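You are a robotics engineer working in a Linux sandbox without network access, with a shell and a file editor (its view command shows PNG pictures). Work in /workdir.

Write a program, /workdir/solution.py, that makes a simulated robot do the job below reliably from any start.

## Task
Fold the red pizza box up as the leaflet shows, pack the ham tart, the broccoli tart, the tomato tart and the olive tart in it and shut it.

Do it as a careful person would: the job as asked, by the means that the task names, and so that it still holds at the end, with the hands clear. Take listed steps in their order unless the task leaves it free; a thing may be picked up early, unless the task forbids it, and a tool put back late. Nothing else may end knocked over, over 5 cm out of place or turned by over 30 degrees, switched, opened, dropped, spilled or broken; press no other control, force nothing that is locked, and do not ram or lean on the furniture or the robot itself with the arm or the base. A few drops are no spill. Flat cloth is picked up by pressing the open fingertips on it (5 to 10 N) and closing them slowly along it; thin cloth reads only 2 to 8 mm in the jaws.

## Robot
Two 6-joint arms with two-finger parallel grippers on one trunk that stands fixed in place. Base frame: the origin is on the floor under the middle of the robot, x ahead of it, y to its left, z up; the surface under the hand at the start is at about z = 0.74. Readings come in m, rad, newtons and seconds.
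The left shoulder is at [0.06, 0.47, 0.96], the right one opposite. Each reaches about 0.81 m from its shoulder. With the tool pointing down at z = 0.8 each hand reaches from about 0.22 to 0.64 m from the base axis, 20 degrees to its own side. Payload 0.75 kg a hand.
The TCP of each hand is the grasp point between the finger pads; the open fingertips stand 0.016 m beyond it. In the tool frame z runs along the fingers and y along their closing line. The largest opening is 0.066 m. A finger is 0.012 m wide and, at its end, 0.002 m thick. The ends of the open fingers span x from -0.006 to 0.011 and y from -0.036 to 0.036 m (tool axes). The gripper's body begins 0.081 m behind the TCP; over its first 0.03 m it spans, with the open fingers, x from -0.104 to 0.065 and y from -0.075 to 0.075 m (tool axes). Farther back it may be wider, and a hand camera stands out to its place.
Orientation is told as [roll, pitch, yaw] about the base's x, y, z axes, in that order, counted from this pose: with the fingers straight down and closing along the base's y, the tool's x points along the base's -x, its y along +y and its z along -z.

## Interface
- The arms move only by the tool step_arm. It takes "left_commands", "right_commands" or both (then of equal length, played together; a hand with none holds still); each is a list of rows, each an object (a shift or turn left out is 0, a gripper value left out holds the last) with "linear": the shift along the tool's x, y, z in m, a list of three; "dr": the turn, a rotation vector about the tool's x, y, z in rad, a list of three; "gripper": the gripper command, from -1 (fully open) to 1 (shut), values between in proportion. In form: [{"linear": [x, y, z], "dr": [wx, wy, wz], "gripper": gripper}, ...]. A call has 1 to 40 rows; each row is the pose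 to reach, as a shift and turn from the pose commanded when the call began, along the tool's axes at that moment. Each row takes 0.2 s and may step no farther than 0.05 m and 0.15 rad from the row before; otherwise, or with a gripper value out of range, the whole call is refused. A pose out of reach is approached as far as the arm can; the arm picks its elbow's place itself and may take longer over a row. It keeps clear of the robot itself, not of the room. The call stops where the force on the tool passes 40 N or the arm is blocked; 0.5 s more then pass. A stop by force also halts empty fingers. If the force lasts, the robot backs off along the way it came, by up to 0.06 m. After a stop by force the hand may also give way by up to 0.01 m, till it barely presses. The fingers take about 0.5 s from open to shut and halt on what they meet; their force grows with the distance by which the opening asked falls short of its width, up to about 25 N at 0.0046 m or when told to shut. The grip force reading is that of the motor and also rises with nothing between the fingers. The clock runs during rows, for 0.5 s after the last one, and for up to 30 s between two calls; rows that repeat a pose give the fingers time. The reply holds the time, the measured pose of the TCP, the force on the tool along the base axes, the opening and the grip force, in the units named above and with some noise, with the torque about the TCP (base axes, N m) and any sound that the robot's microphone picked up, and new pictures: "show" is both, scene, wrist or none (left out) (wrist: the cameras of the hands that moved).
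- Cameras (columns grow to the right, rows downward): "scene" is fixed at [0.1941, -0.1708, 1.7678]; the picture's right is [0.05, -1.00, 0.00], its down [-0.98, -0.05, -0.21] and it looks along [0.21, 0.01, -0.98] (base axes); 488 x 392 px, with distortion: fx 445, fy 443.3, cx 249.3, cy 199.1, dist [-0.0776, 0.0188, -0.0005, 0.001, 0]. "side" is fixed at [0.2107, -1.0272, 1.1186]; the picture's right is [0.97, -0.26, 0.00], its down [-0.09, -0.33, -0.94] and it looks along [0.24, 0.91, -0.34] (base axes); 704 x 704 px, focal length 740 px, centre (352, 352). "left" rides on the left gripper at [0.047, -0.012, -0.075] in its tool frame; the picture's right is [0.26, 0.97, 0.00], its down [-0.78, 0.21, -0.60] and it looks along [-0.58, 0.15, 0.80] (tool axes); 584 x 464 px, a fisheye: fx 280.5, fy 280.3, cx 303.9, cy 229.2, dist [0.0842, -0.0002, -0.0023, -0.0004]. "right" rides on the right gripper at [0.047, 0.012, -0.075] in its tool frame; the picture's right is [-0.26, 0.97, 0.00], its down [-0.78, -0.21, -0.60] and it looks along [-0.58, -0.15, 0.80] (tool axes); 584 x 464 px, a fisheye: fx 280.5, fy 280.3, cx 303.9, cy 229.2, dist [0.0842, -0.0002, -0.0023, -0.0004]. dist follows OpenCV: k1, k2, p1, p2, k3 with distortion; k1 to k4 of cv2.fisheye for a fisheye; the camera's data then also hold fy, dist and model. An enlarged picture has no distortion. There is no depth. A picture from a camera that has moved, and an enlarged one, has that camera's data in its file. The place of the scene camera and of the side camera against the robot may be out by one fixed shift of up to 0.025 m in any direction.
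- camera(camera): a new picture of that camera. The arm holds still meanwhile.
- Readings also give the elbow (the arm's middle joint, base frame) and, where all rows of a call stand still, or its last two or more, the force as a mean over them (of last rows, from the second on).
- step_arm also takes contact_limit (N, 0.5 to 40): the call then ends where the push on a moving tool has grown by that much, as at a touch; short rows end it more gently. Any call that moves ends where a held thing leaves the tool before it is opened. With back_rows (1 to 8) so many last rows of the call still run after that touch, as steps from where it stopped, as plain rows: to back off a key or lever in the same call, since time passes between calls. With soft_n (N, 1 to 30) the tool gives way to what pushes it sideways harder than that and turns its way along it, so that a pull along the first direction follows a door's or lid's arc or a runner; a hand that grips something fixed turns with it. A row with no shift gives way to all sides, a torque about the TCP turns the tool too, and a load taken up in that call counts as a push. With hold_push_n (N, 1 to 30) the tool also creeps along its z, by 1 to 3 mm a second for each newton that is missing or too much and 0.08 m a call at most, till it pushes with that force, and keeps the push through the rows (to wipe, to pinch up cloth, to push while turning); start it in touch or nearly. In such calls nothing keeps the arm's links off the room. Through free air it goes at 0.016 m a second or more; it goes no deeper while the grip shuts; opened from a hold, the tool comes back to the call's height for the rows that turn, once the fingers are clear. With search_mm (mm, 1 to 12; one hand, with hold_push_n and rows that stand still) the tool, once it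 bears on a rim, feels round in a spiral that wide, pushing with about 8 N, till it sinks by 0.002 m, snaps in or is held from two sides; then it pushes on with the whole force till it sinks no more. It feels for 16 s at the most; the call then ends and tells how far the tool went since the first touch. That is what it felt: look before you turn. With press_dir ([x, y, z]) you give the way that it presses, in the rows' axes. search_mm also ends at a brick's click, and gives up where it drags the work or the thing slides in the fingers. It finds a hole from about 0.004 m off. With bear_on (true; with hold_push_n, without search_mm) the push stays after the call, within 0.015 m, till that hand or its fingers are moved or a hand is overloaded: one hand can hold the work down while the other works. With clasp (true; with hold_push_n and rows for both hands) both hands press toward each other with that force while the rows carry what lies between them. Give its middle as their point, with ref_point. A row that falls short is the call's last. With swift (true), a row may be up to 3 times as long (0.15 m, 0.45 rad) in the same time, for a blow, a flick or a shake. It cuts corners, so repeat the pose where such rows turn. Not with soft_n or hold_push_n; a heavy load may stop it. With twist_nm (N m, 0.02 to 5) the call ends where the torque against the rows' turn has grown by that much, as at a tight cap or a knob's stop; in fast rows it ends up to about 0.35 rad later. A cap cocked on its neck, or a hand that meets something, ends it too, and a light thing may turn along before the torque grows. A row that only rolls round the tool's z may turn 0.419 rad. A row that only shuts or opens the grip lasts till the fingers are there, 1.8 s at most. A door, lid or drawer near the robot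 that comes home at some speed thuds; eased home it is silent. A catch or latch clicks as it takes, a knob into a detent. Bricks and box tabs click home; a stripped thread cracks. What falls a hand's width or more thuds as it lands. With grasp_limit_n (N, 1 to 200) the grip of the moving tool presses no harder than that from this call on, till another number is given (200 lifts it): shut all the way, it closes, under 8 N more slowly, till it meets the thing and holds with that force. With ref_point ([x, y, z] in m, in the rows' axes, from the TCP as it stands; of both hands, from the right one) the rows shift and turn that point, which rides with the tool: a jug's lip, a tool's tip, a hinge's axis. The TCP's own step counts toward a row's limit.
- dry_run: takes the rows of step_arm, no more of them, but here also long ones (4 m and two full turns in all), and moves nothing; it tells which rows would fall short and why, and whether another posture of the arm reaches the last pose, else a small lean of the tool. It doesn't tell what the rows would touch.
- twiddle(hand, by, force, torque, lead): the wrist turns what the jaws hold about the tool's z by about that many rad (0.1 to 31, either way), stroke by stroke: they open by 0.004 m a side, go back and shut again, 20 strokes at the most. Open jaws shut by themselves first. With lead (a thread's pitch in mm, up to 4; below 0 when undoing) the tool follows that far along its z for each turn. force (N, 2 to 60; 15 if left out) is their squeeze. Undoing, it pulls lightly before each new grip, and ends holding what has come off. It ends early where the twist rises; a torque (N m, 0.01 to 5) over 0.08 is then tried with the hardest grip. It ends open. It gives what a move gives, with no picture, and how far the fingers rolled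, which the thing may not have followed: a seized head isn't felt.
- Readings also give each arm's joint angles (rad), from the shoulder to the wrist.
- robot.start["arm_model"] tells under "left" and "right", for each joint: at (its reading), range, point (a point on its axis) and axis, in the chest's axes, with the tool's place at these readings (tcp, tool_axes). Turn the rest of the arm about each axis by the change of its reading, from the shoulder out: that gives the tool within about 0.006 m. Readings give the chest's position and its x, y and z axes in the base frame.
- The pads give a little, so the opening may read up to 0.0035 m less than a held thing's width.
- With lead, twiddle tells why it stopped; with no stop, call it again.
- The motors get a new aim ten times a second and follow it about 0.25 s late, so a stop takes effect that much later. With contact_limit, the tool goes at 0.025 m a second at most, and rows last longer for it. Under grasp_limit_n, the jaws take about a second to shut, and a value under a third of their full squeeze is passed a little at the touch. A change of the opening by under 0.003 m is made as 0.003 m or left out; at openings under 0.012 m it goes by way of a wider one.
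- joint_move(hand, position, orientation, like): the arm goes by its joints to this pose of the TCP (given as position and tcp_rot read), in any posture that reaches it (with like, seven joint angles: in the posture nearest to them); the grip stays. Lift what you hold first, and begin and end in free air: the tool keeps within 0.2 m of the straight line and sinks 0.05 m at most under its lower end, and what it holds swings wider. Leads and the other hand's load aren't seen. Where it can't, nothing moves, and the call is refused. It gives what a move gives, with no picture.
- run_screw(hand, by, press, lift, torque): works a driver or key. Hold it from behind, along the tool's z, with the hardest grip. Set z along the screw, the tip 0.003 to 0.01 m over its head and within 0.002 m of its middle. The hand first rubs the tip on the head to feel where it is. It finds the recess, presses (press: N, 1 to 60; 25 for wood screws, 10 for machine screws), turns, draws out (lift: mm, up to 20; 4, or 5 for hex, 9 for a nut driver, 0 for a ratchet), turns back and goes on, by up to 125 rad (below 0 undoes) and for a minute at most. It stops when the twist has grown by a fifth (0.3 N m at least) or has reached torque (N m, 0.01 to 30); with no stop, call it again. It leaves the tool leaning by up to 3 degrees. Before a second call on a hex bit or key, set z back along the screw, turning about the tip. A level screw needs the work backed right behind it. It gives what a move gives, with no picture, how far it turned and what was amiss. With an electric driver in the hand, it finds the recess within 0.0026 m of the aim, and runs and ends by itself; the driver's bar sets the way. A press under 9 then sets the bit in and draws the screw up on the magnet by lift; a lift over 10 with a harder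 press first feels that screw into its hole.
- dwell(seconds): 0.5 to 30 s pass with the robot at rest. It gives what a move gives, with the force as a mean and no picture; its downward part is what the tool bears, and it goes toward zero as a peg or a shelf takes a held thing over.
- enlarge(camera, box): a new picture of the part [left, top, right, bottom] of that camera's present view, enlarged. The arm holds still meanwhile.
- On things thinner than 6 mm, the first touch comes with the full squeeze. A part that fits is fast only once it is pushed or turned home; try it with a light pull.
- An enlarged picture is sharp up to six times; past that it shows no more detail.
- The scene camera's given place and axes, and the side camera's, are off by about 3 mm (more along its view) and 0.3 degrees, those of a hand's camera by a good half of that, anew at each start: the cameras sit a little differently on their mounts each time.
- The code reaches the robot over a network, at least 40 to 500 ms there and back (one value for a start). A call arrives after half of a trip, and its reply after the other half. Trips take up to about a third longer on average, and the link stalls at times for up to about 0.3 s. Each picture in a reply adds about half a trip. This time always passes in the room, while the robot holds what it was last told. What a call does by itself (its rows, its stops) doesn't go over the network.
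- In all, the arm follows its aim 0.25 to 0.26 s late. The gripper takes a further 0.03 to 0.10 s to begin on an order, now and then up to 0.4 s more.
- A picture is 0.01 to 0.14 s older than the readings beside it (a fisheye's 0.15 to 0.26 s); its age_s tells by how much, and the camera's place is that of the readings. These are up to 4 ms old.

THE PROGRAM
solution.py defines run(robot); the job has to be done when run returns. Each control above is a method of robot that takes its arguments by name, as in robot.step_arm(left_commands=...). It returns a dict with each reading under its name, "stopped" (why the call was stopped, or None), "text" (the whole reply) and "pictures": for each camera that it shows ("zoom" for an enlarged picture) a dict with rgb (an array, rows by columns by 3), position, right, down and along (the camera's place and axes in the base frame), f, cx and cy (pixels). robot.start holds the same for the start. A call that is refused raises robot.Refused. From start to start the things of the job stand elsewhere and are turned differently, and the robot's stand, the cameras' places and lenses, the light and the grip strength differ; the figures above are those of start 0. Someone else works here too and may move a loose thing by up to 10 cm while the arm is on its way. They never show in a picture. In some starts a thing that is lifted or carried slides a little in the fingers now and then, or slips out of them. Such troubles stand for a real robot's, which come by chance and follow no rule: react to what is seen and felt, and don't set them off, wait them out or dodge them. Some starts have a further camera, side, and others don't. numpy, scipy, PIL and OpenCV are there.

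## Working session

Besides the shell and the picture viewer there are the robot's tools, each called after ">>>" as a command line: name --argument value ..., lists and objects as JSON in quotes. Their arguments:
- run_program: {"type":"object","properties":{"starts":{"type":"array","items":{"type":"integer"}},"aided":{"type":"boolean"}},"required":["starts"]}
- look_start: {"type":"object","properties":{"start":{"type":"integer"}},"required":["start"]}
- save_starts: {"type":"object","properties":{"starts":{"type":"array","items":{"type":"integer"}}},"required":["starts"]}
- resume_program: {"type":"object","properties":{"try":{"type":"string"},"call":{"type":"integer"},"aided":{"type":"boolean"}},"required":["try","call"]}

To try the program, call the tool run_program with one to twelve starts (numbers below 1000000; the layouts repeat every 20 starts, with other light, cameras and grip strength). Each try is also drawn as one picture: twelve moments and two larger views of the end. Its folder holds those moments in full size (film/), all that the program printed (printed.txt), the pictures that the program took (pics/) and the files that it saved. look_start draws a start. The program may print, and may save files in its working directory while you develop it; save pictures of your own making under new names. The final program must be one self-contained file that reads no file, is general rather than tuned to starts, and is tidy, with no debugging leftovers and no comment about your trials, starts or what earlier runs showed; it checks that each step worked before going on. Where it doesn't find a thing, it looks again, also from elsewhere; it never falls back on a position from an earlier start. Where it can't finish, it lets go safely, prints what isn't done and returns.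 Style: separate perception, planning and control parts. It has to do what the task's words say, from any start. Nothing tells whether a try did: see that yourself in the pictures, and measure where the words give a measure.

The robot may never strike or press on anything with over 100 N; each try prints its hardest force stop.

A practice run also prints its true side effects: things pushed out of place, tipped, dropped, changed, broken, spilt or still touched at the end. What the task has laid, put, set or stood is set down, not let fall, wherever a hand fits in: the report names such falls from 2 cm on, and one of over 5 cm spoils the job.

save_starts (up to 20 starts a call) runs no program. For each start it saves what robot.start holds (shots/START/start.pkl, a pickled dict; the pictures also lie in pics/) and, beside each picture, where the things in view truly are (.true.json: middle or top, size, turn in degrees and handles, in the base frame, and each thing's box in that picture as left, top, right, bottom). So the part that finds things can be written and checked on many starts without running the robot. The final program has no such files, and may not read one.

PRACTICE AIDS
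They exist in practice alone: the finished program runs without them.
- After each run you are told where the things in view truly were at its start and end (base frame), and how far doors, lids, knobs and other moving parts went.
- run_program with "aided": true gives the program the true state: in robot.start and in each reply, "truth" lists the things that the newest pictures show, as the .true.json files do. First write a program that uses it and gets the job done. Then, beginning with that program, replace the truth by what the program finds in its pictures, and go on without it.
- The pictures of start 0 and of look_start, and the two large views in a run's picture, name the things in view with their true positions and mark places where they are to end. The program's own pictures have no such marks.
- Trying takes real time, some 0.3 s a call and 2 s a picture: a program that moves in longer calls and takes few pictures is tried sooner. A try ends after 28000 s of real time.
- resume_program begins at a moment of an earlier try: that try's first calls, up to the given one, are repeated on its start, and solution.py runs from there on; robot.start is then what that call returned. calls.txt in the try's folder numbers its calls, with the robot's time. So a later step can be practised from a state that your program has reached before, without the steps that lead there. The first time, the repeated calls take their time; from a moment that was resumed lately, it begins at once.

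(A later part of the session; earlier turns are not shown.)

```bash
cd /workdir && cat dev/e_plan.py
```

```text
# ---------------------------------------------------------------------------
# Planning
# ---------------------------------------------------------------------------

TIP, TIP_X, TIP_HALF, TIP_THICK = 16 * MM, 2 * MM, 5.5 * MM, 1.6 * MM
FINGER_LEAN = rad(7)
PRESS, PUSH = 24.0, 13.0
HOVER = TABLE + 85 * MM
HAND_OUTLINE = np.array([(-104, 0, -81), (65, 0, -70), (0, 75, -81), (0, -75, -81)]) * MM
FREE_X, FREE_Y = (0.20, 0.62), 0.34


def hand_axes(yaw, lean_x=0.0, lean_y=0.0):
    """Fingers down, turned by yaw; then the fingertips swung toward the base's x and y."""
    return rot_y(-lean_x) @ rot_x(lean_y) @ rot_z(yaw) @ TOOL_DOWN


def finger_points(width):
    """Points along the edges and faces of both fingers, in the tool's axes."""
    tip = np.array([(-5.5, 0, 0), (0, 0, 0), (5.5, 0, 0), (5.5, 2, 0), (0, 2, 0), (-5.5, 2, 0)]) * MM
    root = np.array([(-20, 8.6, -70), (0, 8.6, -70), (20, 8.6, -70), (30, 30, -70), (0, 36, -70), (-30, 30, -70)]) * MM
    t = np.linspace(0, 1, 20)[:, None, None]
    finger = (tip + (root - tip) * t).reshape(-1, 3) + vec(TIP_X, width / 2, TIP)
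    return np.concatenate([finger, finger * (1, -1, 1)])


def clearance(box, names, way):
    """How near the fingers pass to these panels as they come straight down to a pose."""
    points = way.p + finger_points(way.width) @ way.R.T
    points = (points + np.arange(0, 60, 3)[:, None, None] * MM * Z).reshape(-1, 3)
    nearest = np.inf
    for name, p, R in zip(NAMES, *box.frames()):
        if name in names:
            flat = (points - p) @ R
            beside, off = np.maximum(-PANELS[name].depth(flat), 0), np.maximum(np.abs(flat[:, 2]) - CARD / 2, 0)
            nearest = min(nearest, np.hypot(beside, off).min())
    return nearest


def calibration_ways(side, box):
    """Hand poses that show the flat blank from varied postures."""
    middle = box.at(0, -80 * MM)[1]
    front = box.at(0, 200 * MM)[1]
    if side == "right":
        table = [(0.40, middle + 0.16, 0.17, 0, 0, 0), (0.46, middle + 0.10, 0.12, -80, 8, 25),
                 (0.46, middle - 0.02, 0.13, -100, -25, 0), (0.44, middle - 0.13, 0.12, -60, 0, -28),
                 (0.34, middle - 0.10, 0.19, 10, -15, 0), (0.33, middle - 0.02, 0.12, 70, -25, -10),
                 (0.35, middle + 0.09, 0.12, 90, 0, 28), (0.42, middle + 0.12, 0.13, 30, -20, -15)]
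    else:
        near = max(front + 0.08, 0.0)
        table = [(0.33, near + 0.04, 0.24, -30, 0, -25), (0.40, near + 0.02, 0.16, -90, 10, -30),
                 (0.30, near - 0.02, 0.14, -130, 0, -20), (0.28, near - 0.05, 0.15, -60, 20, -35),
                 (0.38, near + 0.02, 0.20, 0, -15, -35), (0.30, near + 0.03, 0.26, -100, 0, -10)]
    return [Way(vec(x, y, TABLE + z), hand_axes(*rad(angles))) for x, y, z, *angles in table]


@dataclass
class Stance:
    """One fingertip stands on the card and holds it down while the other finger works.

    The hand is posed about that anchor: the working finger lies toward out,
    roll leans the hand away from it, and pitch leans it across that line.
    """

    anchor: np.ndarray
    out: np.ndarray
    sign: int = 1
    pitch: float = 0.0

    def axes(self, roll=0.0, yaw=0.0):
        out = rot_z(yaw) @ self.out
        along, closing = out * np.sin(roll) - Z * np.cos(roll), out * np.cos(roll) + Z * np.sin(roll)
        return tool_axes(along, closing * self.sign) @ rot_y(self.pitch * self.sign)

    def foot(self, R, width):
        """From the TCP to the anchor finger's place on the card."""
        corners = [R @ vec(TIP_X + x, -self.sign * (width / 2 + y), TIP)
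                   for x in (-TIP_HALF, TIP_HALF) for y in (0, TIP_THICK)]
        return vec(*(R @ vec(TIP_X, -self.sign * (width / 2 + TIP_THICK), TIP))[:2], min(c[2] for c in corners))

    def way(self, width, roll=0.0, yaw=0.0, height=0.0, squeeze=0.0, press=0.0, pull=0.0):
        R = self.axes(roll, yaw)
        foot = self.foot(R, width)
        force = -Z * press - rot_z(yaw) @ self.out * pull
        return Way(self.anchor + Z * height - foot, R, max(width - squeeze, 0.0), force, np.cross(foot, force))

    def overlook(self):
        """A pose high above, drawn back so that the slanting camera takes in the whole of the work."""
        way = self.way(OPEN, height=160 * MM)
        return way.shifted(way.R[:, 0] * vec(55, 100, 0) * MM)

    def as_felt(self, arm):
        """The same stance about the place where the anchor finger now is."""
        p, R = arm.pose()
        return replace(self, anchor=p + self.foot(R, arm.width))


@dataclass
class Flap:
    """A panel to bend up off the table, in the plane across its crease."""

    name: str
    creases: tuple
    spots: tuple
    deepest: float
    top_roll: float = rad(35)
    lead: float = rad(60)
    away: float = 0.0

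    def angle(self, box):
        return sum(box.angles[name] for name in self.creases)

    def bent(self, box, angle):
        """The box with the flap at this angle; of two creases, the outer one gives."""
        return box.bent(**{self.name: box.angles[self.name] + angle - self.angle(box)})

    def stance(self, box, inset, spot, sign, pitch):
        panel = PANELS[self.creases[0]]
        flat = panel.hinge - panel.out * (inset + TIP_THICK) + np.abs(np.cross(Z, panel.out)) * spot
        return Stance(box.at(flat[0], flat[1], CARD), box.R @ panel.out, sign, pitch)

    def section(self, box):
        """Points on the flap's two faces: (outward, up) from the floor at its crease."""
        first = PANELS[self.creases[0]]
        names = [name for name in carried_by(self.creases[0]) if PANELS[name].out @ first.out > 0.5]
        flat = [(PANELS[name].hinge + first.out * s + Z * z, NAMES.index(name)) for name in names
                for s in np.linspace(0, PANELS[name].length, 50) for z in (-CARD / 2, CARD / 2)]
        points = box.place(*map(np.array, zip(*flat))) - box.at(*first.hinge[:2], CARD)
        return points @ np.stack([box.R @ first.out, Z], axis=1)

    def opening(self, box, inset, roll):
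        """The opening at which the working finger touches the flap."""
        points = self.section(box) + (inset, 0)
        across, up = points @ vec(np.cos(roll), np.sin(roll)), points @ vec(-np.sin(roll), np.cos(roll))
        return (across - np.maximum(up, 0) * np.tan(FINGER_LEAN))[up > -1.5 * MM].max()

    def widest_inset(self, box, gap):
        """How far inside the crease the anchor can stand with the flap between the open fingers."""
        return max(OPEN - gap - self.opening(box, 0.0, 0.0), 4.5 * MM)

    def highest_peak(self, inset):
        """Past a moderate angle the fingertip pushes near the crease, and needs a deep inset for leverage."""
        return rad(121) if inset < 0.65 * self.deepest else np.inf


FLAPS = {flap.name: flap for flap in (
    Flap("left side", ("left side",), (0, -0.03, 0.03, -0.06, 0.06), 45 * MM),
    Flap("right side", ("right side",), (0, -0.03, 0.03, -0.06, 0.06), 45 * MM),
    Flap("inner wall", ("wall top", "inner wall"), (0, -0.018, 0.018), 46 * MM),
    Flap("front wall", ("front wall",), (0,), 20 * MM, rad(45), rad(45), rad(12)),
    Flap("left wing", ("left wing",), (0, -0.033, 0.033), 42 * MM),
    Flap("right wing", ("right wing",), (0, -0.033, 0.033), 42 * MM),
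    Flap("flap", ("flap",), (0, -0.025, 0.025, -0.05, 0.05), 42 * MM))}


def strain(arm, ways):
    """How ill a path suits the arm: 0 with room for the hand and in all joints, over 100 if out of reach."""
    margin = arm.margin(ways)
    if margin < 0:
        return 100 - margin
    x, y, _ = np.concatenate([way.p + HAND_OUTLINE @ way.R.T for way in ways]).T
    crowding = max(0.0, 3 * (FREE_X[0] - x.min()), x.max() - FREE_X[1], y.max() - FREE_Y)
    return 30 * max(0.0, 0.15 - margin) + 30 * crowding + 0.05 * abs(arm.joints(ways[0])[5] - arm.q[5])


def best_stance(arm, flap, box):
    """The most upright stance from which the arm can roll that far with room in its joints."""
    def cost(choice):
        stances = [flap.stance(box, inset, *choice) for inset in (5 * MM, flap.deepest)]
        ways = [s.way(50 * MM, r) for s in stances for r in np.linspace(0, flap.top_roll, 4)]
        return strain(arm, ways + [stances[0].way(OPEN, height=0.08)]) + 3 * abs(choice[2]) + 4 * abs(choice[0])

    choices = [(spot, sign, rad(pitch)) for spot in flap.spots for sign in (1, -1)
               for pitch in (0, 8, -8, 15, -15, 22, -22)]
    best = min(choices, key=cost)
    return best, cost(best)


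def overfold_path(flap, box, stance, inset, peak):
    """Poses that squeeze and roll a raised flap from one angle to another; and those that let it back."""
    bend, back, start = [], [], flap.angle(box)
    for angle in np.linspace(start, peak, 2 + int((peak - start) / rad(5))):
        roll = np.clip(angle - flap.lead, 0, flap.top_roll)
        width = min(flap.opening(flap.bent(box, angle), inset, roll), OPEN)
        load = np.clip((angle - start) / rad(40), 0, 1)
        over = np.clip((angle - rad(105)) / rad(35), 0, 1)
        way = stance.way(width, roll, squeeze=3 * MM * load, press=PRESS - (PUSH - 1) * over, pull=5 * load)
        push = -Z * PUSH * over
        tip = way.R @ vec(TIP_X, stance.sign * width / 2, TIP)
        bend.append(replace(way, force=way.force + push, torque=way.torque + np.cross(tip, push)))
        back.append(stance.way(min(width + 3 * MM, OPEN), roll, press=8))
    return bend, back[::-1][1::2]


EAR_ROLL, EAR_RADIUS = rad(5), 44 * MM


def ear_sweep(box, name, sign, peak, room=10 * MM):
    """Plan a pinch that sweeps an ear of an upright side round toward the anchor finger.

    The anchor stands on the floor where the ear is to get to: at the peak angle,
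    or as far round as the opening allows. The working fingertip circles the crease.
    Returns the stance, the angle to be reached and the hand's (opening, yaw) on the way.
    """
    panel, angle = PANELS[name], box.angles[name]
    turning = np.cross(panel.out, -X * np.sign(panel.hinge[0]))[2]
    crease = box.at(PANELS[panel.parent].hinge[0], panel.hinge[1], CARD)

    def ray(a):
        return box.R @ rot_z(turning * a) @ panel.out

    for reached in np.arange(min(peak, angle + rad(100)), angle, -rad(4)):
        bearing = reached + rad(2)
        anchor, out = crease + ray(bearing) * EAR_RADIUS, ray(bearing - np.pi / 2)
        pitch = np.interp(reached, rad((100, 140)), rad((10, -12)))
        stance, steps = Stance(anchor - out * TIP_THICK, out, sign, turning * pitch), []
        for gap in rad(np.arange(4, 150, 3)):
            longest = EAR_RADIUS * np.cos(gap) + np.sqrt(OPEN ** 2 - (EAR_RADIUS * np.sin(gap)) ** 2)
            span = crease + ray(bearing - gap) * min(EAR_RADIUS, longest) - anchor
            width, yaw = np.linalg.norm(span), np.arctan2(np.cross(out, span)[2], out @ span)
            steps.insert(0, (width, yaw))
            if bearing - gap < angle and clearance(box, (name,), stance.way(width, EAR_ROLL, yaw)) > room:
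                return stance, reached, steps
    raise Failure(f"there is no room for the fingers at the {name}")


def straighten_path(box, sign, bend):
    """Close on the leaning front wall, so that the inner finger's face opens the inner wall to this bend."""
    out, hook = box.R @ Y, FLAPS["inner wall"]

    def way(t, spare):
        bent = hook.bent(box, hook.angle(box) + (bend - hook.angle(box)) * t)
        bent = bent.bent(**{"front wall": box.angles["front wall"] + rad(20) * t})
        foot = bent.point("front wall", 0, PANELS["front wall"].hinge[1] + 22 * MM, CARD / 2)
        edge = bent.point("inner wall", 0, PANELS["inner wall"].corners[:, 1].max(), CARD / 2) - foot
        fold = bent.point("wall top", *PANELS["inner wall"].hinge[:2], -CARD / 2) - foot
        R = Stance(foot, out, sign).axes(np.arctan2(-edge @ out, edge[2]) - FINGER_LEAN)
        width = fold @ R[:, 1] * sign + fold @ R[:, 2] * np.tan(FINGER_LEAN) + MM
        return Way(foot - R @ vec(TIP_X, -sign * width / 2, TIP), R, min(width + spare, OPEN), -Z * 2 * t)

    around = way(0, OPEN)
    return ([around.shifted(-around.R[:, 2] * 85 * MM), around, way(0, 0.0)],
            [way(t, -4 * MM) for t in np.linspace(0.1, 1, 10)],
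            [way(t, 6 * MM) for t in (0.8, 0.6)] + [way(0.5, OPEN), way(0.5, OPEN).shifted(-way(0.5, OPEN).R[:, 2] * 85 * MM)])


def lock_path(box, sign, lap=18 * MM, aside=62 * MM):
    """One finger tips the inner wall over, which draws the front wall upright; then both close on the two.

    It starts with the finger's back on the wall's edge, and goes a little farther in
    than the walls need, so that friction helps.
    """
    crease, out = box.at(aside, PANELS["front wall"].hinge[1]), box.R @ Y
    end = PANELS["inner wall"].corners[:, 1].max()

    def way(tip, roll=0.0, width=OPEN, press=0.0, squeeze=0.0):
        R = Stance(crease, out, sign).axes(rad(roll))
        return Way(tip - R @ vec(TIP_X, -sign * width / 2, TIP), R, max(width - squeeze, 0.0), -Z * press)

    def spot(front, top, inner):
        bent = box.bent(**{"front wall": rad(front), "wall top": rad(top), "inner wall": rad(inner)})
        return bent.point("inner wall", aside, end - lap, -CARD / 2)

    edge = box.point("inner wall", aside, end, -CARD / 2) + lap * (out * np.cos(rad(30)) - Z * np.sin(rad(30)))
    over = [way(edge + Z * 14 * MM, 35), way(edge + Z * 2 * MM, 35), way(spot(66, 10, 72), 32, press=3),
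            way(spot(80, 14, 80), 22, press=5), way(spot(90, 16, 88), 10, press=6), way(spot(90, 16, 104), 0, press=8)]
    wall = crease + out * CARD / 2
    tips = [spot(90, 18, 116), spot(90, 22, 130), wall - out * 14 * MM + Z * 20 * MM]
    down = [way(tip, 0, (wall - tip) @ out, 8, 3 * MM) for tip in tips]
    return over + down + [way(wall - out * 10 * MM + Z * 13 * MM, 0, 10 * MM, 8, OPEN)]


def fold_press(box, shoulder, tilt, height=0.0, press=0.0):
    """The narrow flank of the shut fingers across the fold of the doubled front wall."""
    spot = box.at(-52 * MM, 85 * MM, 59.5 * MM + height)
    ahead = unit((spot - shoulder) * (1, 1, 0))
    R = tool_axes(ahead * np.sin(tilt) - Z * np.cos(tilt), np.cross(Z, ahead))
    foot, force = R @ vec(TIP_X + TIP_HALF + 4 * MM, 0, TIP - 12 * MM), -Z * press
    return Way(spot - foot, R, 0.0, force, np.cross(foot, force))


def wall_grip(box, name, sign, width, height=0.0):
    """The fingers astride the middle of an upright wall."""
    panel = PANELS[name]
    middle = box.point(name, *(panel.hinge + panel.out * 25 * MM))
    return Way(middle + Z * (TIP + height), tool_axes(-Z, box.R @ panel.out * sign), width)


def floor_grip(box, yaw, height=0.0, press=0.0):
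    """Both fingertips, wide apart, on the base."""
    return Way(box.at(0, -30 * MM, CARD + TIP + height), hand_axes(box.heading + yaw), 50 * MM, -Z * press)


def front_view(box):
    """A pose from which the left hand's camera sees the whole box from the front."""
    return Way(box.at(-45 * MM, 185 * MM, 165 * MM), Stance(box.p, -box.R @ Y, -1).axes(rad(52)))


def extent(box):
    """The least and the greatest x and y of the box."""
    corners = np.concatenate(box.outlines())[:, :2]
    return corners.min(0), corners.max(0)


def slide_path(box, x, y, turn, limit):
    """Places of the box on its way to a new one, held back where it would pass the limit in x or y."""
    places = []
    for t in np.linspace(0, 1, 13)[1:]:
        moved = replace(box, p=box.p + (vec(x, y, box.p[2]) - box.p) * t, heading=box.heading + wrap(turn) * t)
        places.append(replace(moved, p=moved.p - vec(*np.maximum(extent(moved)[1] - limit, 0), 0)))
    return places


RIM, FRONT_FACE = 56.1 * MM, 93.1 * MM


def lid_at(box, *angles):
    """The box with its back wall, lid and perhaps flap at these angles in degrees."""
    return box.bent(**dict(zip(("back wall", "lid", "flap"), rad(angles))))


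def lid_slope(box):
    return box.angles["back wall"] + box.angles["lid"]


def side_hold(box, width, back_off=0.0, press=0.0, tilt=rad(50)):
    """The fingers, slanting in from the front with the camera below, astride the side nearer to the robot."""
    R = tool_axes(-box.R @ Y * np.sin(tilt) - Z * np.cos(tilt), box.R @ X)
    spot = box.point("right side", PANELS["right side"].hinge[0] - 44 * MM, 20 * MM)
    foot, force = R @ vec(TIP_X, 0, TIP), -Z * press
    return Way(spot - foot - R[:, 2] * back_off, R, width, force, np.cross(foot, force))


def flap_grip(box, sign, width, back_off=0.0):
    """The fingers astride the lid's flap, along its faces."""
    panel = PANELS["flap"]
    R = box.frames()[1][NAMES.index("flap")]
    out = R @ panel.out
    return Way(box.point("flap", *panel.hinge) + out * (18 * MM + TIP + back_off), tool_axes(-out, R[:, 2] * sign), width)


def lid_fork(box, lever, tilt=rad(64), width=0.0, press=0.0):
    """The upper fingertip on the lid, this far from its crease; the other finger is behind and below."""
    R = Stance(box.p, box.R @ Y).axes(tilt)
    normal = box.frames()[1][NAMES.index("lid")][:, 2]
    foot = R @ vec(TIP_X, width / 2 + MM, TIP)
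    spot = box.point("lid", 0, PANELS["lid"].hinge[1] - lever, -CARD / 2)
    return Way(spot - foot, R, width, normal * press, np.cross(foot, normal * press))


def lid_straddle(box, press, push=0.0, lever=54 * MM):
    """One fingertip presses on the lid near its crease, the other backs up the back wall."""
    crease = PANELS["lid"].hinge[1]
    rear = box.point("back wall", 0, crease + 11 * MM, -CARD / 2)
    span = box.point("lid", 0, crease - lever, -CARD / 2) - rear
    tilt = min(np.arctan2(span[2], span @ box.R @ Y), rad(60))
    way = lid_fork(box, lever, tilt, min(np.linalg.norm(span) - MM, OPEN), press=press)
    force = box.R @ Y * push
    return replace(way, force=way.force + force, torque=way.torque + np.cross(rear - way.p, force))


def raising_stages(box):
    """A pose behind the lid, and then paths that stand the back wall up and bring the lid well over.

    If the lid is bent already, its wings would catch on the ears: then the push has to be at its crease.
    """
    back, lid = deg(box.angles["back wall"]), deg(box.angles["lid"])
    if back > 42 and lid > 35:
        return [lid_fork(box, 6 * MM).shifted(-box.R @ Y * 15 * MM),
                *[[lid_fork(lid_at(box, max(a, back), lid), 6 * MM, press=2)] for a in (60, 74, 86)],
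                [lid_straddle(lid_at(box, 90, max(lid, 58)), 2, 2, lever * MM) for lever in (20, 35, 54)]]
    return [lid_fork(lid_at(box, back, lid - 6), 0.15),
            *[[lid_fork(lid_at(box, max(a, back), max(b, lid)), lever, press=press)]
              for a, b, lever, press in ((42, 10, 0.15, 0), (55, 10, 0.14, 0), (68, 12, 0.1, 2), (80, 12, 0.07, 3))],
            [lid_straddle(lid_at(box, 90, max(a, lid)), 4) for a in (16, 30, 45, 58)]]


def rim_press(box, height=0.0, press=0.0):
    """The shut fingers, slanting in from the front, on the top of the front wall."""
    R = Stance(box.p, -box.R @ Y, -1).axes(rad(52))
    foot, force = R @ vec(TIP_X, 4 * MM, TIP - 4 * MM), -Z * press
    return Way(box.at(0, FRONT_FACE - 10 * MM, RIM + height) - foot, R, 0.0, force, np.cross(foot, force))


def flap_tuck(box, lever, width, off=0.0, push=0.0):
    """The upper fingertip on the flap, this far from its crease. Only its pad grips, so that needs the fingers apart."""
    R = Stance(box.p, -box.R @ Y, -1).axes(rad(58))
    spot = box.point("flap", 0, PANELS["flap"].hinge[1] - lever, -CARD / 2 - off)
    foot, force = R @ vec(TIP_X, -width / 2 - MM, TIP), -box.R @ Y * push
    return Way(spot - foot, R, width, force, np.cross(foot, force))


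TART_PLACES = np.array([(0, -48), (44, -4), (-44, -4), (0, 40)]) * MM


def survey_way(x, y, yaw, lean=0.0):
    return Way(vec(x, y, TABLE + 0.23), hand_axes(rad(yaw), 0.0, rad(lean)))


SURVEYS = [("left", survey_way(0.45, 0.12, -90)), ("left", survey_way(0.47, 0.25, -90)),
           ("left", survey_way(0.43, 0.04, -90, -15)), ("left", survey_way(0.30, 0.12, 0)),
           ("right", survey_way(0.42, -0.13, 90))]
RELAY_SURVEY = survey_way(0.33, 0.03, -90)
RELAY_SPOTS = [vec(x, y, TABLE) for x in np.arange(0.26, 0.45, 0.02) for y in np.arange(-0.08, 0.11, 0.02)]


def tart_grip(top, yaw, pitch=0.0, width=OPEN):
    """The finger pads beside the rim of a tart whose top is at this point."""
    R = hand_axes(yaw) @ rot_y(pitch)
    return Way(top - R[:, 0] * TIP_X, R, width)


def best_tart_grip(arm, top, others, box, pitches=rad((0, 8, -8, 16, -16, 24, -24, -32, -40))):
    """The yaw and pitch at which the open fingers keep clear of other tarts and of the box; and their cost."""
    near = np.linalg.norm(top - box.p) < 0.25

    def cost(choice):
        way = tart_grip(top, *choice)
        effort = strain(arm, [way, way.shifted(Z * 75 * MM)]) + 4 * abs(choice[1])
        if effort > 100:
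            return effort
        points = way.p + finger_points(OPEN) @ way.R.T
        low = points[points[:, 2] < TABLE + 40 * MM, :2]
        gaps = [np.linalg.norm(low - other[:2], axis=1).min() - TART_RADIUS for other in others]
        gaps.append(clearance(box, NAMES[1:], way) if near else np.inf)
        return effort + 600 * max(0.0, 10 * MM - min(gaps))

    best = min(((yaw, pitch) for yaw in rad(np.arange(-180, 180, 15)) for pitch in pitches), key=cost)
    return best, cost(best)
```

```bash
cd /workdir && cat dev/f_ctl.py dev/h_run.py dev/x_dev.py
```

```text
# ---------------------------------------------------------------------------
# Control
# ---------------------------------------------------------------------------


class Arm:
    """Turns true tool poses into commands, allowing for soft, sticky, offset joints."""

    STIFFNESS = vec(165, 245, 420, 50, 115, 15)
    FRICTION = vec(0.7, 4.5, 5.0, 2.5, 2.5, 2.5) * 0.001
    LOAD_FRICTION = vec(0, 28, 0, 0, 0, 0) * 0.001
    WEIGHT = 15.0
    SAG = vec(0, 49, 25, 70, 25, 0) * 0.001

    def __init__(self, side, reply):
        self.side = side
        self.kin = Kinematics(side)
        self.bias, self.lean = np.zeros(6), np.zeros(6)
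        self.read(reply)
        view = View(reply["pictures"][side])
        self.mount = (self.read_R.T @ (view.p - self.read_p), self.read_R.T @ view.R)
        self.forget()
        self.restart()

    def read(self, reply):
        side = self.side
        self.read_p = np.array(reply[side + "_position"])
        self.read_R = Rotation.from_euler("xyz", reply[side + "_tcp_rot"]).as_matrix() @ TOOL_DOWN
        self.width = reply[side + "_width"]
        self.grip_force = reply[side + "_grip_force"]
        self.force = np.array(reply[side + "_contact_force"])
        q = self.kin.inverse(self.read_p, self.read_R)
        self.q = np.delete(reply[side + "_joint angles"], 2) if q is None else q

    def restart(self):
        """After a stop the robot commands the pose that keeps the tool where it is."""
        self.goal = Way(*self.pose(), self.goal.width)
        self.lean[:] = 0
        self.command = (self.read_p, self.read_R) if self.joints(self.goal) is None else self.aim(self.goal)
        self.adrift = True

    def forget(self):
        """Drop the calibration."""
        self.offset, self.shift, self.seat = np.zeros(6), np.zeros(3), np.zeros(6)
        self.goal = Way(*self.pose(), self.width)

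    def pose(self, q=None):
        """Where the tool truly is at these (or the present) joint readings."""
        p, R = self.kin.forward((self.q if q is None else q) + self.offset)
        return p + self.shift, R

    def camera(self, q=None):
        p, R = self.pose(q)
        return p + R @ (self.mount[0] + self.seat[:3]), R @ rot(self.seat[3:]) @ self.mount[1]

    def view(self, picture):
        view = View(picture)
        view.mask_hand(self.read_p, self.read_R, self.width)
        view.p, view.R = self.camera()
        view.pivot = self.pose()[0]
        return view

    def joints(self, way):
        q = self.kin.inverse(way.p - self.shift, way.R)
        return None if q is None else q - self.offset

    def within_reach(self, way):
        return way.shifted(-self.kin.overreach(way.p - self.shift, way.R))

    def margin(self, ways):
        """The least room (rad) left in any joint along a path; below 0 if the arm can't follow it."""
        postures = [self.joints(way) for way in ways]
        room = min(map(self.kin.margin, postures))
        return -0.1 if room > 0 and np.ptp([q[5] for q in postures]) > np.pi else room

    def aim(self, way):
        """The pose to command so that the tool comes to rest at the way point."""
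        q, before = self.joints(way), self.joints(self.goal)
        if q is None:
            raise Failure(f"the {self.side} hand can't reach that far")
        if before is not None:
            self.lean = np.clip(self.lean + (q - before) / 0.002, -1, 1)
            self.bias *= np.exp(-np.abs(q - before).max() / 0.3)
        self.goal = way
        p, R, axes, points = self.kin.chain(q)
        lever = np.cross(axes, p - 0.1 * R[:, 2] - points)[:, 2]
        borne = max(0.0, 1 + way.force[2] / self.WEIGHT)
        friction = self.lean * (self.FRICTION + self.LOAD_FRICTION * np.abs(lever) * borne)
        load = (np.cross(axes, p - points) @ way.force + axes @ way.torque) / self.STIFFNESS
        return self.kin.forward(q + self.bias + friction + self.SAG * lever + load)

    def learn_error(self):
        """Fold what is left of the position error into the next commands."""
        error = self.joints(self.goal) - self.q
        off = np.abs(error) > 0.0008
        self.bias = np.clip(self.bias + error * off, -0.03, 0.03)
        self.lean = np.where(off, np.sign(error), self.lean)

    def error(self):
        return np.linalg.norm(self.pose()[0] - self.goal.p)


class Rig:
    """The robot: plays paths on its arms and takes pictures."""

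    ROW_SHIFT, ROW_TURN, ROWS = 0.048, 0.145, 40

    def __init__(self, robot):
        self.robot = robot
        self.reply = robot.start
        self.clicks = 0
        self.arms = {side: Arm(side, robot.start) for side in ("left", "right")}
        self.left, self.right = self.arms["left"], self.arms["right"]

    def note(self, reply):
        if "left_position" in reply:
            self.reply = reply
            self.clicks += sum(line.count("click") for line in reply["text"].splitlines() if line.startswith("heard"))
            for arm in self.arms.values():
                arm.read(reply)
        return reply

    def anchor(self, arm):
        """Make the commanded pose known exactly; only in free air."""
        p, R = arm.aim(Way(*arm.pose(), arm.goal.width))
        angles = Rotation.from_matrix(R @ TOOL_DOWN).as_euler("xyz")
        self.note(self.robot.joint_move(hand=arm.side, position=p.tolist(), orientation=angles.tolist()))
        arm.command, arm.adrift = (p, R), False

    def play(self, paths, speed=0.03, turn=0.1, hold=1, **options):
        """Move arms through their way points (speed in m, turn in rad a row); True unless stopped."""
        rows = {arm: self._rows(arm, ways, speed, turn) for arm, ways in paths.items()}
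        count = max(len(r) for r in rows.values()) + hold
        for r in rows.values():
            r += [r[-1]] * (count - len(r))
        for first in range(0, count, self.ROWS):
            calls = {}
            for arm, r in rows.items():
                part, (p0, R0) = r[first:first + self.ROWS], arm.command
                calls[arm.side + "_commands"] = [
                    {"linear": (R0.T @ (w.p - p0)).tolist(), "dr": rotvec(R0.T @ w.R).tolist(),
                     "gripper": float(np.clip(1 - 2 * w.width / OPEN, -1, 1))} for w in part]
                arm.command = (part[-1].p, part[-1].R)
            reply = self.note(self.robot.step_arm(**calls, **options))
            for arm in self.arms.values():
                arm.adrift |= f"{arm.side} hand out of reach" in reply["text"]
                if reply["stopped"]:
                    arm.restart()
            if reply["stopped"]:
                return False
        return True

    def _rows(self, arm, ways, speed, turn):
        def steps(a, b, shift, angle):
            need = max(np.linalg.norm(b.p - a.p) / shift, np.linalg.norm(rotvec(a.R.T @ b.R)) / angle)
            count = max(1, int(np.ceil(need - 1e-6)))
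            return [a.toward(b, (i + 1) / count) for i in range(count)]

        rows, last = [], Way(*arm.command, arm.goal.width)
        for way in ways:
            for step in steps(arm.goal, way, speed, turn):
                row = Way(*arm.aim(step), step.width)
                rows += steps(last, row, self.ROW_SHIFT, self.ROW_TURN)
                last = row
        return rows

    def move(self, arm, ways, **options):
        return self.play({arm: ways}, **options)

    def withdraw(self, arm, ways, **options):
        """Follow a path that leads out of the work to its end, also if the hand is stopped on the way."""
        for _ in range(4):
            if self.move(arm, ways, **options):
                return
            nearest = np.argmin([np.linalg.norm(way.p - arm.goal.p) + 0.05 * np.linalg.norm(way.R - arm.goal.R)
                                 for way in ways])
            ways = ways[min(nearest + 1, len(ways) - 1):]
        raise Failure(f"the {arm.side} hand is stuck")

    def travel(self, arm, way, height, **options):
        """Go to a pose by way of a safe height, turning the wrist as its joints allow."""
        if arm.adrift:
            self.anchor(arm)
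        start = replace(arm.goal, force=np.zeros(3), torque=np.zeros(3))
        ends = [arm.within_reach(w.shifted(Z * max(0.0, height - w.p[2]))) for w in (start, way)]
        q0, q1 = (arm.joints(w) for w in ends)
        count = 1 + int(np.abs(q1 - q0).max() / 0.12)
        ways = [arm.within_reach(replace(ends[0].toward(ends[1], t), R=arm.pose(q0 + (q1 - q0) * t)[1]))
                for t in np.linspace(0, 1, count + 1)]
        return self.move(arm, ways + [way], speed=0.04, turn=0.14, **options)

    def approach(self, arm, ways, speed=0.014):
        """Close in by stages, making sure at each that nothing holds the hand back; then trim it."""
        for way in ways:
            ahead = unit(way.p - arm.goal.p + 1e-9)
            if not self.move(arm, [way], speed=speed) or (way.p - arm.pose()[0]) @ ahead > 10 * MM:
                arm.adrift = True
                raise Blocked(f"something is in the way of the {arm.side} hand")
        self.settle(arm)

    def check(self, *arms, tolerance=16 * MM):
        """Make sure that hands at work are about where they are meant to be."""
        for arm in arms:
            if self.reply["stopped"] or arm.error() > tolerance:
                raise Blocked(f"the {arm.side} hand is off its path")

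    def dwell(self, seconds):
        self.note(self.robot.dwell(seconds=seconds))

    def picture(self, arm):
        """What the resting hand's camera sees."""
        return arm.view(self.note(self.robot.camera(camera=arm.side))["pictures"][arm.side])

    def settle(self, arm, tolerance=0.8 * MM, tries=3):
        """Trim a free hand onto its goal."""
        for _ in range(tries):
            if arm.error() < tolerance:
                break
            arm.learn_error()
            self.move(arm, [arm.goal], hold=2)


def run(robot):
    job = Job(Rig(robot))
    steps = job.steps()
    for number, (_, step) in enumerate(steps):
        try:
            step()
        except (Failure, robot.Refused) as why:
            print(f"Stopped: {why}. Not done: {'; '.join(name for name, _ in steps[number:])}.")
            with suppress(Failure, robot.Refused):
                job.let_go()
            return
    print("The box is folded up, packed and shut.")
import pickle,base64,zlib,traceback
np.set_printoptions(precision=1, suppress=True, linewidth=160)
def LOG(*a):
    with open('log.txt','a') as f: print(*a,file=f)
    if Dev.loud: print(*a)
def short(n): return ''.join(w[0] for w in n.split()) if ' ' in n else n
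class Counted:
    def __init__(s,robot,n=0): s.r=robot; s.n=n; s.start=robot.start; s.Refused=robot.Refused; s.truth={}; s.t=0
    def __getattr__(s,k):
        def f(**a):
            r=getattr(s.r,k)(**a); s.n+=1; s.t=r.get('time',s.t)
            for t in r.get('truth') or []: s.truth[t['name'].replace('red pizza box ','').replace('lid wing','wing').replace('lid flap','flap')]=dict(t,n=s.n)
            ex=[l for l in r['text'].split('\n') if l and not l.startswith(('time:','left_','right_','chest','right joints','left joints','stops so far'))]
            if r.get('stopped') or any('heard' in l or 'sound' in l or 'short' in l or 'click' in l for l in ex): LOG('   !!',s.n,str(ex)[:130])
            return r
        return f
def fmt(x): return f'{x:.1f}' if isinstance(x,(float,np.floating)) else str(x)
class Dev(Job):
    cheat=1; loud=0
    def where(s):
        t=s.rig.robot.truth.get('red pizza box'); return np.array(t['centre'][:2])*1000 if t else ''
    def log(s,*a): LOG(*map(fmt,a))
    def now(s):
        R=s.rig.robot; return {n:t['now'] for n,t in R.truth.items() if n in PANELS and t['n']==R.n and 'now' in t}
    def true(s,names):
        T=s.now(); return 'T'+'+'.join(f"{T[n]:.0f}" if n in T else '?' for n in names)
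    def rep(s,t):
        s.log(t,s.true(['back wall','lid','flap']),s.where(),'R',(s.right.pose()[0]-s.right.goal.p)*1000,'L',(s.left.pose()[0]-s.left.goal.p)*1000)
    def see(s,view,ranges):
        R=s.rig.robot; T=s.now(); prior=s.box; seen=see_box(view,prior,ranges); b=seen.box; w=s.where()
        LOG(f"  saw#{R.n} n{len(seen.edges)} {seen.share:.2f}",(b.p[:2]*1000).round(),f"z{(b.p[2]-TABLE)*1000:.1f} h{deg(b.heading):.1f}",(b.p[:2]*1000-w).round() if len(w) else '',' '.join(f"{short(n)}:{deg(b.angles[n]):.0f}"+(f"!{T[n]:.0f}" if n in T and abs(T[n]-deg(b.angles[n]))>3 else '' if n in T else '?') for n in NAMES[1:] if n in ranges or n in T and abs(T[n]-deg(prior.angles[n]))>11))
        t=b.bent(**{n:rad(a) for n,a in T.items()})
        s.dump(view,'look',(prior.p,prior.heading,prior.angles),ranges,(t.p,t.heading,t.angles),T)
        return seen
    def dump(s,view,name,*more):
        pickle.dump((view.p,view.R,view.pivot,np.packbits(view.clear),*more,({k:x for k,x in view.lens.items() if k!='rgb'},cv2.imencode('.png',view.rgb)[1])),open(f'{name}{s.rig.robot.n:04d}.pkl','wb'))
    def saw_tarts(s,view,seen):
        R=s.rig.robot; T={n.split()[0]:t for n,t in R.truth.items() if n.endswith('tart')}; out=''
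        for t in seen:
            d={n:t.top-q['centre']-Z*.011 for n,q in T.items()}; n=min(d,key=lambda n:np.linalg.norm(d[n])) if d else None
            if n and np.linalg.norm(d[n])<.03:
                out+=f" {n[0]}{'' if n==t.name else '>'+t.name[0].upper()}{t.clarity*100:.0f}{(d[n]*1000).round().astype(int).tolist()}".replace(', ',',')
            else: out+=f' X{t.name[0]}{t.clarity*100:.0f}@{t.top[0]:.2f},{t.top[1]:.2f}'
        LOG(f'  tarts#{R.n}',out); s.dump(view,'tart',T)
    def zoom(s,P,half,c='side'):
        v=s.cams.get(c) or s.cams['scene']; c=c if c in s.cams else 'scene'; x,y=v.project(np.array(P)); H,W=v.lens['hw']; a=half*v.lens['f']/np.linalg.norm(P-v.p); b=a*H/W
        return s.rig.robot.enlarge(camera=c,box=[int(max(0,x-a)),int(max(0,y-b)),int(min(W,x+a)),int(min(H,y+b))])
    def save(s,name):
        R=s.rig.robot; s.rig.robot=None; rp=s.rig.reply; s.rig.reply=None
        pickle.dump((R.n,s.__dict__),open(f'ck_{R.n}.pkl','wb')); s.rig.robot=R; s.rig.reply=rp; LOG(f'## {name} call {R.n} t {R.t:.0f}')
    def do(s,first=0,last=99):
        for k,(name,step) in enumerate(s.steps()):
            if first<=k<=last:
                try: step()
                except Failure as e: print('FAIL',name,e,s.rig.robot.n); LOG('FAIL',name,e); return
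                except Exception: print(traceback.format_exc()[-700:]); return
                s.save(f'{k} {name}')
def begin(robot):
    import sys,types
    m=sys.modules['sol']=types.ModuleType('sol')
    for k,c in list(globals().items()):
        if isinstance(c,type) and c.__module__==__name__: c.__module__='sol'; setattr(m,k,c)
    if 'STATE' in globals():
        n,d=pickle.loads(zlib.decompress(base64.b64decode(STATE)))
        j=Dev.__new__(Dev); j.__dict__=d; j.rig.robot=Counted(robot,n); j.rig.reply=robot.start; return j
    j=Dev(Rig(Counted(robot))); j.cams={}
    for c in ('side','scene'):
        if c in robot.start['pictures']:
            v=View(robot.start['pictures'][c]); v.lens={k:x for k,x in v.lens.items() if k!='rgb'}; v.lens['hw']=v.rgb.shape[:2]; v.rgb=v.log=v.red=v.clear=v.yellow=None; j.cams[c]=v
    return j
```

```bash
cd /workdir && sed -n 1,330p dev/g_job.py
```

```text
# ---------------------------------------------------------------------------
# The job
# ---------------------------------------------------------------------------

ELASTIC, KEPT = rad(15.5), 0.63
TART_GRIP = 3.5
SIDES = ("left side", "right side")
EARS = ("left front ear", "right front ear", "left back ear", "right back ear")
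# Where the box is best worked on at each stage (x, y), and how far it then extends in front of its middle.
FLAT_PLACE, HOOKED_PLACE, LOCKING_PLACE = (0.395, -0.24, 0.22), (0.40, -0.24, 0.17), (0.40, -0.24, 0.135)
WING_PLACE, PACKING_PLACE = (0.405, -0.225, 0.095), (0.385, -0.225, 0.095)


class Job:
    def __init__(self, rig):
        self.rig = rig
        self.left, self.right = rig.left, rig.right
        self.box = None
        self.limit = None
        self.table_end = np.inf
        self.tarts = []

    def steps(self):
        return [("find the blank", self.prepare),
                ("fold the sides up", self.fold_sides),
                ("turn the ears in", self.fold_ears),
                ("fold the front wall up", self.raise_front),
                ("lock the inner wall", self.lock_front),
                ("fold the wings and the flap", self.fold_lid_flaps),
                ("raise the back wall", self.raise_back),
                *[(f"pack the {name} tart", partial(self.pack_tart, name)) for name in TOPPINGS],
                ("shut the lid", self.shut_lid)]

    # -- moving about -------------------------------------------------------

    def park(self, arm):
        way = Way(vec(0.33, 0.27 if arm is self.left else -0.28, TABLE + 0.26), TOOL_DOWN)
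        if np.linalg.norm(arm.goal.p - way.p) > 0.02:
            self.rig.travel(arm, way, max(way.p[2], arm.goal.p[2]), hold=0)

    def use(self, arm):
        """Make room for this arm."""
        self.park(self.right if arm is self.left else self.left)
        return arm

    def let_go(self):
        """Take the load off the hands that are down at the work, open them and draw them clear."""
        for arm in (self.left, self.right):
            p, R = arm.pose()
            if p[2] < TABLE + 0.2:
                way = Way(p, R, min(arm.width + 14 * MM, OPEN))
                self.rig.move(arm, [way], hold=2, grasp_limit_n=200)
                self.rig.withdraw(arm, [arm.within_reach(way.shifted(Z * 30 * MM - R[:, 2] * 60 * MM))], speed=0.014)

    @contextmanager
    def attempt(self):
        """An action that is given up, with the hands clear, if something is in its way."""
        try:
            yield
        except Blocked as why:
            self.log("BLOCKED", why)
            self.let_go()

    # -- looking ------------------------------------------------------------

    def prepare(self):
        """Calibrate both arms on the flat blank; anew if it didn't lie still meanwhile."""
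        for _ in range(3):
            self.box = self.overview(Box(vec(0.4, -0.1, TABLE), 0.0))
            if all(self.calibrate_arm(self.use(arm)) for arm in (self.right, self.left)):
                before = self.box.p
                self.use(self.right)
                self.survey_front({})
                if np.linalg.norm(self.box.p - before) < 5 * MM:
                    self.limit = np.maximum(extent(self.box)[1], (0.55, -np.inf))
                    return
            self.clear_view(self.left, self.right)
        raise Failure("the blank can't be made out")

    def clear_view(self, *arms):
        for arm in arms:
            self.rig.travel(arm, Way(vec(0.28, 0.27 if arm is self.left else -0.08, TABLE + 0.26), TOOL_DOWN), TABLE + 0.26)

    def overview(self, box):
        """Search the whole table for a box of this shape, with the scene camera."""
        view = View(self.rig.robot.camera(camera="scene")["pictures"]["scene"])
        guess = search_box(view, box, rad(np.arange(-180, 180, 4)), 0.5)
        return replace(fit_box(view, guess, (6, 4, 3, 2)).box, angles=box.angles)

    def calibrate_arm(self, arm):
        """True if the arm's pictures of the blank all agree afterwards."""
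        rig, shots = self.rig, []
        for way in calibration_ways(arm.side, self.box):
            if arm.margin([way]) < 0.05:
                continue
            rig.travel(arm, way, TABLE + 0.12)
            view = rig.picture(arm)
            guess = search_box(view, self.box, self.box.heading + rad(np.arange(-10, 11, 2)), 0.08)
            seen = fit_box(view, guess, (20, 12, 8, 5, 3, 2), slack=8)
            if len(seen.edges) > 60 and seen.share > 0.5:
                shots.append(Shot(arm.q, view, seen.edges))
        if len(shots) < 3:
            return False
        self.box, error = calibrate(arm, shots, self.box, arm is self.left)
        arm.goal = Way(*arm.pose())
        self.log("cal", arm.side, [len(s.edges) for s in shots], error, deg(arm.offset), arm.shift * 1000, arm.seat[:3] * 1000)
        if error > 1.5:
            arm.forget()
        return error <= 1.5

    def look(self, arm, way, ranges):
        """Update the box from a hand's camera; the named creases may be anywhere in their ranges."""
        first = self.box.p
        for lost, aside in enumerate(np.array([(0, 0, 0), (0, 30, 30), (25, 0, 10), (-25, 40, 40)]) * MM):
            if lost == 2:
                self.clear_view(arm)
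                self.box = self.overview(self.box)
            self.rig.travel(arm, arm.within_reach(way.shifted(aside + self.box.p - first)), HOVER + TIP)
            seen = self.see(self.rig.picture(arm), ranges)
            if seen.share > 0.55:
                angles = {name: np.clip(seen.box.angles[name], *span) for name, span in ranges.items()}
                self.box = replace(self.box, p=seen.box.p, heading=seen.box.heading).bent(**angles)
                return
            for name, angle in self.box.angles.items():
                if angle > 0:
                    ranges = {**self.near(name, 20, 10), **ranges}
        raise Failure("the box can't be made out")

    def near(self, name, below, above):
        """The range from so many degrees below a crease's known angle to so many above."""
        return {name: self.box.angles[name] + rad((-below, above))}

    def survey(self, flap, choice, ranges):
        self.look(self.right, flap.stance(self.box, 20 * MM, 0, choice[1], 0).overlook(), ranges)

    def survey_ear(self, name, sign, ranges):
        panel = PANELS[name]
        spot = self.box.at(0.6 * PANELS[panel.parent].hinge[0], panel.hinge[1] * 0.6, CARD)
        way = Stance(spot, self.box.R @ panel.out, sign).overlook()
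        self.look(self.right, way, {**self.near(panel.parent, 12, 6), **ranges})

    def survey_front(self, ranges):
        self.survey(FLAPS["front wall"], (0, 1), ranges)

    # -- bending one crease -------------------------------------------------

    def stand(self, stance, width, roll=0.0, yaw=0.0, slant=0.0):
        """Set the anchor finger down and press; returns the stance as it turned out."""
        rig, arm = self.rig, self.right
        high, *low = (stance.way(width, roll, yaw, height=h).shifted(stance.out * h * slant) for h in vec(75, 34, 8) * MM)
        rig.travel(arm, high, high.p[2], hold=0)
        rig.approach(arm, low)
        rig.move(arm, [stance.way(width, roll, yaw), stance.way(width, roll, yaw, press=10)], speed=0.003)
        felt = stance.as_felt(arm)
        sunk = Z * (felt.anchor - stance.anchor)[2]
        arm.goal = arm.goal.shifted(sunk)
        return replace(stance, anchor=stance.anchor + sunk)

    def lift_flap(self, flap, choice, first, top_roll=rad(35), grip=10.0, pull=5.0, press=24.0):
        """Pinch a low flap by its edge and roll the hand, so that friction takes the edge along."""
        rig, arm = self.rig, self.right
        inset = min(flap.widest_inset(self.box, 2.5 * MM), 16 * MM)
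        width = min(flap.opening(self.box, inset, first), OPEN)
        wide = min(width + 4 * MM, OPEN)
        stance = self.stand(flap.stance(self.box, inset, *choice), wide, first)
        rig.move(arm, [stance.way(wide, first, press=press), stance.way(width, first, squeeze=9 * MM, press=press)],
                 hold=2, grasp_limit_n=grip)
        held = arm.width
        ways, roll = [], first
        while roll < top_roll:
            roll = min(top_roll, roll + min(0.05, 0.006 * (1 + len(ways))))
            span = held - inset * (1 - np.cos(roll)) - (inset * np.sin(roll)) ** 2 / (2 * (width - inset))
            ways.append(stance.way(span, roll, squeeze=9 * MM, press=press, pull=pull))
        rig.move(arm, ways, turn=0.14, hold=0)
        self.log("lift w", width * 1000, held * 1000, arm.width * 1000, self.true(flap.creases), self.where())
        stance, held = stance.as_felt(arm), arm.width
        rig.withdraw(arm, [stance.way(held, top_roll, squeeze=-3 * MM, press=8), stance.way(held + 3 * MM, top_roll),
                       stance.way(wide, top_roll, height=6 * MM), stance.way(wide, top_roll / 2, height=40 * MM),
                       stance.way(OPEN, height=85 * MM)], speed=0.012, grasp_limit_n=200)

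    def overfold_flap(self, flap, choice, peak):
        """Squeeze a raised flap upright and roll it on over; True if that was all the way to the peak angle."""
        rig, arm = self.rig, self.right
        inset = min(flap.widest_inset(self.box, 3 * MM), flap.deepest)
        final, peak = peak <= flap.highest_peak(inset), min(peak, flap.highest_peak(inset))
        stance = self.stand(flap.stance(self.box, inset, *choice), OPEN, slant=np.tan(FINGER_LEAN))
        bend, back = overfold_path(flap, self.box, stance, inset, peak)
        if not rig.move(arm, bend, speed=0.004, turn=0.05, hold=0, grasp_limit_n=200):
            rest = [way.eased(0.75) for way in bend[:-1] if way.width < arm.width] + [bend[-1].eased(0.75)]
            final &= rig.move(arm, rest, speed=0.004, turn=0.05, hold=0)
        moved = stance.as_felt(arm).anchor - stance.anchor
        self.log("over", inset * 1000, deg(peak), "w", arm.goal.width * 1000, arm.width * 1000, arm.grip_force, "a", stance.out @ moved * 1000, moved[2] * 1000, "F", arm.force[2], self.true(flap.creases), self.where())
        if final:
            rig.dwell(20)
            self.log("dwelt", self.true(flap.creases))
        back = [way for way in back if way.R[:, 2] @ stance.out > np.sin(flap.away)]
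        off = [stance.way(OPEN, flap.away, height=h).shifted(-stance.out * h * np.tan(flap.away)) for h in (6 * MM, 90 * MM)]
        rig.withdraw(arm, [arm.goal.eased(0.5)] * 2 + back + off, speed=0.012)
        return final

    def fold_flap(self, name, rest, peak, place):
        """Bend a flap to about the peak angle, until it stays at the rest angle by itself."""
        flap = FLAPS[name]
        crease, riders = flap.creases[-1], [rider for rider in carried_by(name)[1:] if rider != "wall top"]
        self.log("==", name)
        self.survey(flap, best_stance(self.right, flap, self.box)[0], {})
        dips = cycle(rad((-2.3, -3.1, -1.8)))
        dip = next(dips)
        for _ in range(18):
            before, final = flap.angle(self.box), False
            if before > rest:
                return
            choice, cost = best_stance(self.right, flap, self.box)
            if cost > 4 or (extent(self.box)[1] > self.limit + 15 * MM).any():
                self.slide_box(*place)
                choice, cost = best_stance(self.right, flap, self.box)
            self.log("  stance", choice[0] * 1000, choice[1], deg(choice[2]), cost)
            with self.attempt():
                if before < rad(30):
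                    self.lift_flap(flap, choice, dip)
                else:
                    final = self.overfold_flap(flap, choice, peak)
            ranges = {crease: (max(self.box.angles[crease] - rad(8), 0.0), rad(102))}
            for rider in riders:
                ranges.update(self.near(rider, *((36, 4) if before > rad(30) else (3, 3))))
            self.survey(flap, choice, ranges)
            if final:
                peak, rest = peak + min(rest + rad(3) - flap.angle(self.box), rad(5)), rest - rad(2)
            if flap.angle(self.box) < before + rad(4):
                dip = next(dips)
        raise Failure(f"the {name} won't stay folded")

    def fold_ear(self, name, rest, peak=rad(142)):
        """Turn an ear of an upright side in until it stays at the given angle."""
        def cost(sign):
            stance, _, steps = ear_sweep(self.box, name, sign, peak)
            return strain(self.right, [stance.way(width, EAR_ROLL, yaw) for width, yaw in steps])

        self.log("==", name)
        self.survey_ear(name, min((1, -1), key=cost), self.near(name, 16, 16))
        for _ in range(6):
            if self.box.angles[name] > rest:
                return
            sign = min((1, -1), key=cost)
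            with self.attempt():
                rest -= rad(2) * self.sweep_ear(name, sign, peak)
            self.survey_ear(name, sign, {name: (self.box.angles[name] - rad(20), rad(98))})
        raise Failure(f"the {name} won't stay folded")

    def sweep_ear(self, name, sign, peak):
        """One pinch at an ear; True if it went all the way to the peak angle."""
        rig, arm = self.rig, self.right
        stance, reached, steps = ear_sweep(self.box, name, sign, peak)
        stance = self.stand(stance, steps[0][0], EAR_ROLL, steps[0][1])
        path = [stance.way(width, EAR_ROLL, yaw, squeeze=2 * MM, press=24) for width, yaw in steps]
        final = rig.move(arm, path[::2] + path[-1:], speed=0.006, turn=0.12, hold=0) and reached > peak - rad(12)
        if final:
            rig.dwell(15)
        self.log("ear", deg(reached), arm.width * 1000, (stance.as_felt(arm).anchor - stance.anchor) * 1000, arm.force[2], self.true([name, PANELS[name].parent]))
        back = steps[::-1][:1 + int((reached - KEPT * (reached - ELASTIC)) / rad(3)) + 4]
        rig.withdraw(arm, [stance.way(width, EAR_ROLL, yaw, press=12) for width, yaw in back[2::3]]
                 + [stance.way(back[-1][0], EAR_ROLL, back[-1][1], height=h) for h in (6 * MM, 75 * MM)], speed=0.012)
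        return final and reached > peak - rad(2)

    def slide_box(self, x, y, length):
        """Slide the box square to a place, or as near as leaves room for so much of it in front."""
        walls = [name for name in SIDES if self.box.angles[name] > rad(72)]
        for tolerance in (10 * MM, 25 * MM):
            turn = -self.box.heading if walls else 0.0
            places = [self.box] + slide_path(self.box, x, min(y, self.limit[1] - length), turn, self.limit)
            if np.linalg.norm(places[-1].p - self.box.p) < tolerance and abs(turn) < 5 * tolerance:
                return
            with self.attempt():
                if walls:
                    self.pull_by_wall(places, walls)
                else:
                    self.drag_by_floor(places)
            self.survey_front({})

    def pull_by_wall(self, places, walls):
        rig, arm = self.rig, self.right
        grip = min(((name, sign) for name in walls for sign in (1, -1)),
                   key=lambda grip: strain(arm, [wall_grip(box, *grip, 0.0) for box in places]))
        rig.travel(arm, wall_grip(self.box, *grip, 30 * MM, 55 * MM), HOVER + TIP + 30 * MM, hold=0)
        rig.approach(arm, [wall_grip(self.box, *grip, 30 * MM)])
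        rig.move(arm, [wall_grip(self.box, *grip, 0.0)], hold=3, grasp_limit_n=20)
        self.log("slide", *grip, arm.width * 1000, arm.grip_force, places[-1].p * 1000)
        rig.move(arm, [wall_grip(box, *grip, 0.0, 1.5 * MM) for box in places], speed=0.01, turn=0.04)
        self.box = min(places, key=lambda box: np.linalg.norm(wall_grip(box, *grip, 0.0).p - arm.goal.p))
        rig.move(arm, [replace(arm.goal, width=30 * MM)], hold=2, grasp_limit_n=200)
        rig.withdraw(arm, [arm.goal.shifted(Z * 90 * MM)], hold=0)

    def drag_by_floor(self, places):
        rig, arm = self.rig, self.right
        yaw = min(rad((0, 90, -90)), key=lambda yaw: strain(arm, [floor_grip(box, yaw) for box in places]))
        rig.travel(arm, floor_grip(self.box, yaw, 70 * MM), HOVER + TIP, hold=0)
        rig.approach(arm, [floor_grip(self.box, yaw, 8 * MM)])
        rig.move(arm, [floor_grip(self.box, yaw, press=press) for press in (0, 6, 12)], speed=0.003)
        rig.move(arm, [floor_grip(box, yaw, press=12) for box in places], speed=0.008, turn=0.04)
        self.log("drag", places[-1].p * 1000, self.where())
        self.box = places[-1]
        rig.withdraw(arm, [arm.goal.eased(0), arm.goal.eased(0).shifted(Z * 90 * MM)], speed=0.015)

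    # -- folding the box up -------------------------------------------------

    def fold_sides(self):
        for name in sorted(SIDES, key=lambda name: best_stance(self.right, FLAPS[name], self.box)[1]):
            self.fold_flap(name, rad(87), rad(158), FLAT_PLACE)
            self.slide_box(*FLAT_PLACE)

    def fold_ears(self):
        """A back ear that stands out far would jam the back wall as that comes up."""
        for name, rest in zip(EARS, rad((77, 77, 81, 81))):
            self.fold_ear(name, rest)
        self.slide_box(*FLAT_PLACE)

    def raise_front(self):
        """The front wall is too long to pinch, so the inner wall is creased first and serves as a handle."""
        self.fold_flap("inner wall", rad(87), rad(175), FLAT_PLACE)
        self.slide_box(*HOOKED_PLACE)
        self.fold_flap("front wall", rad(47), rad(91), HOOKED_PLACE)

    def lock_front(self):
        for _ in range(5):
            self.slide_box(*LOCKING_PLACE)
            for bend in rad((25, 15, 15)):
                if FLAPS["inner wall"].angle(self.box) > rad(58):
                    with self.attempt():
                        self.straighten_inner_wall(bend)
                    top = self.box.angles["wall top"]
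```

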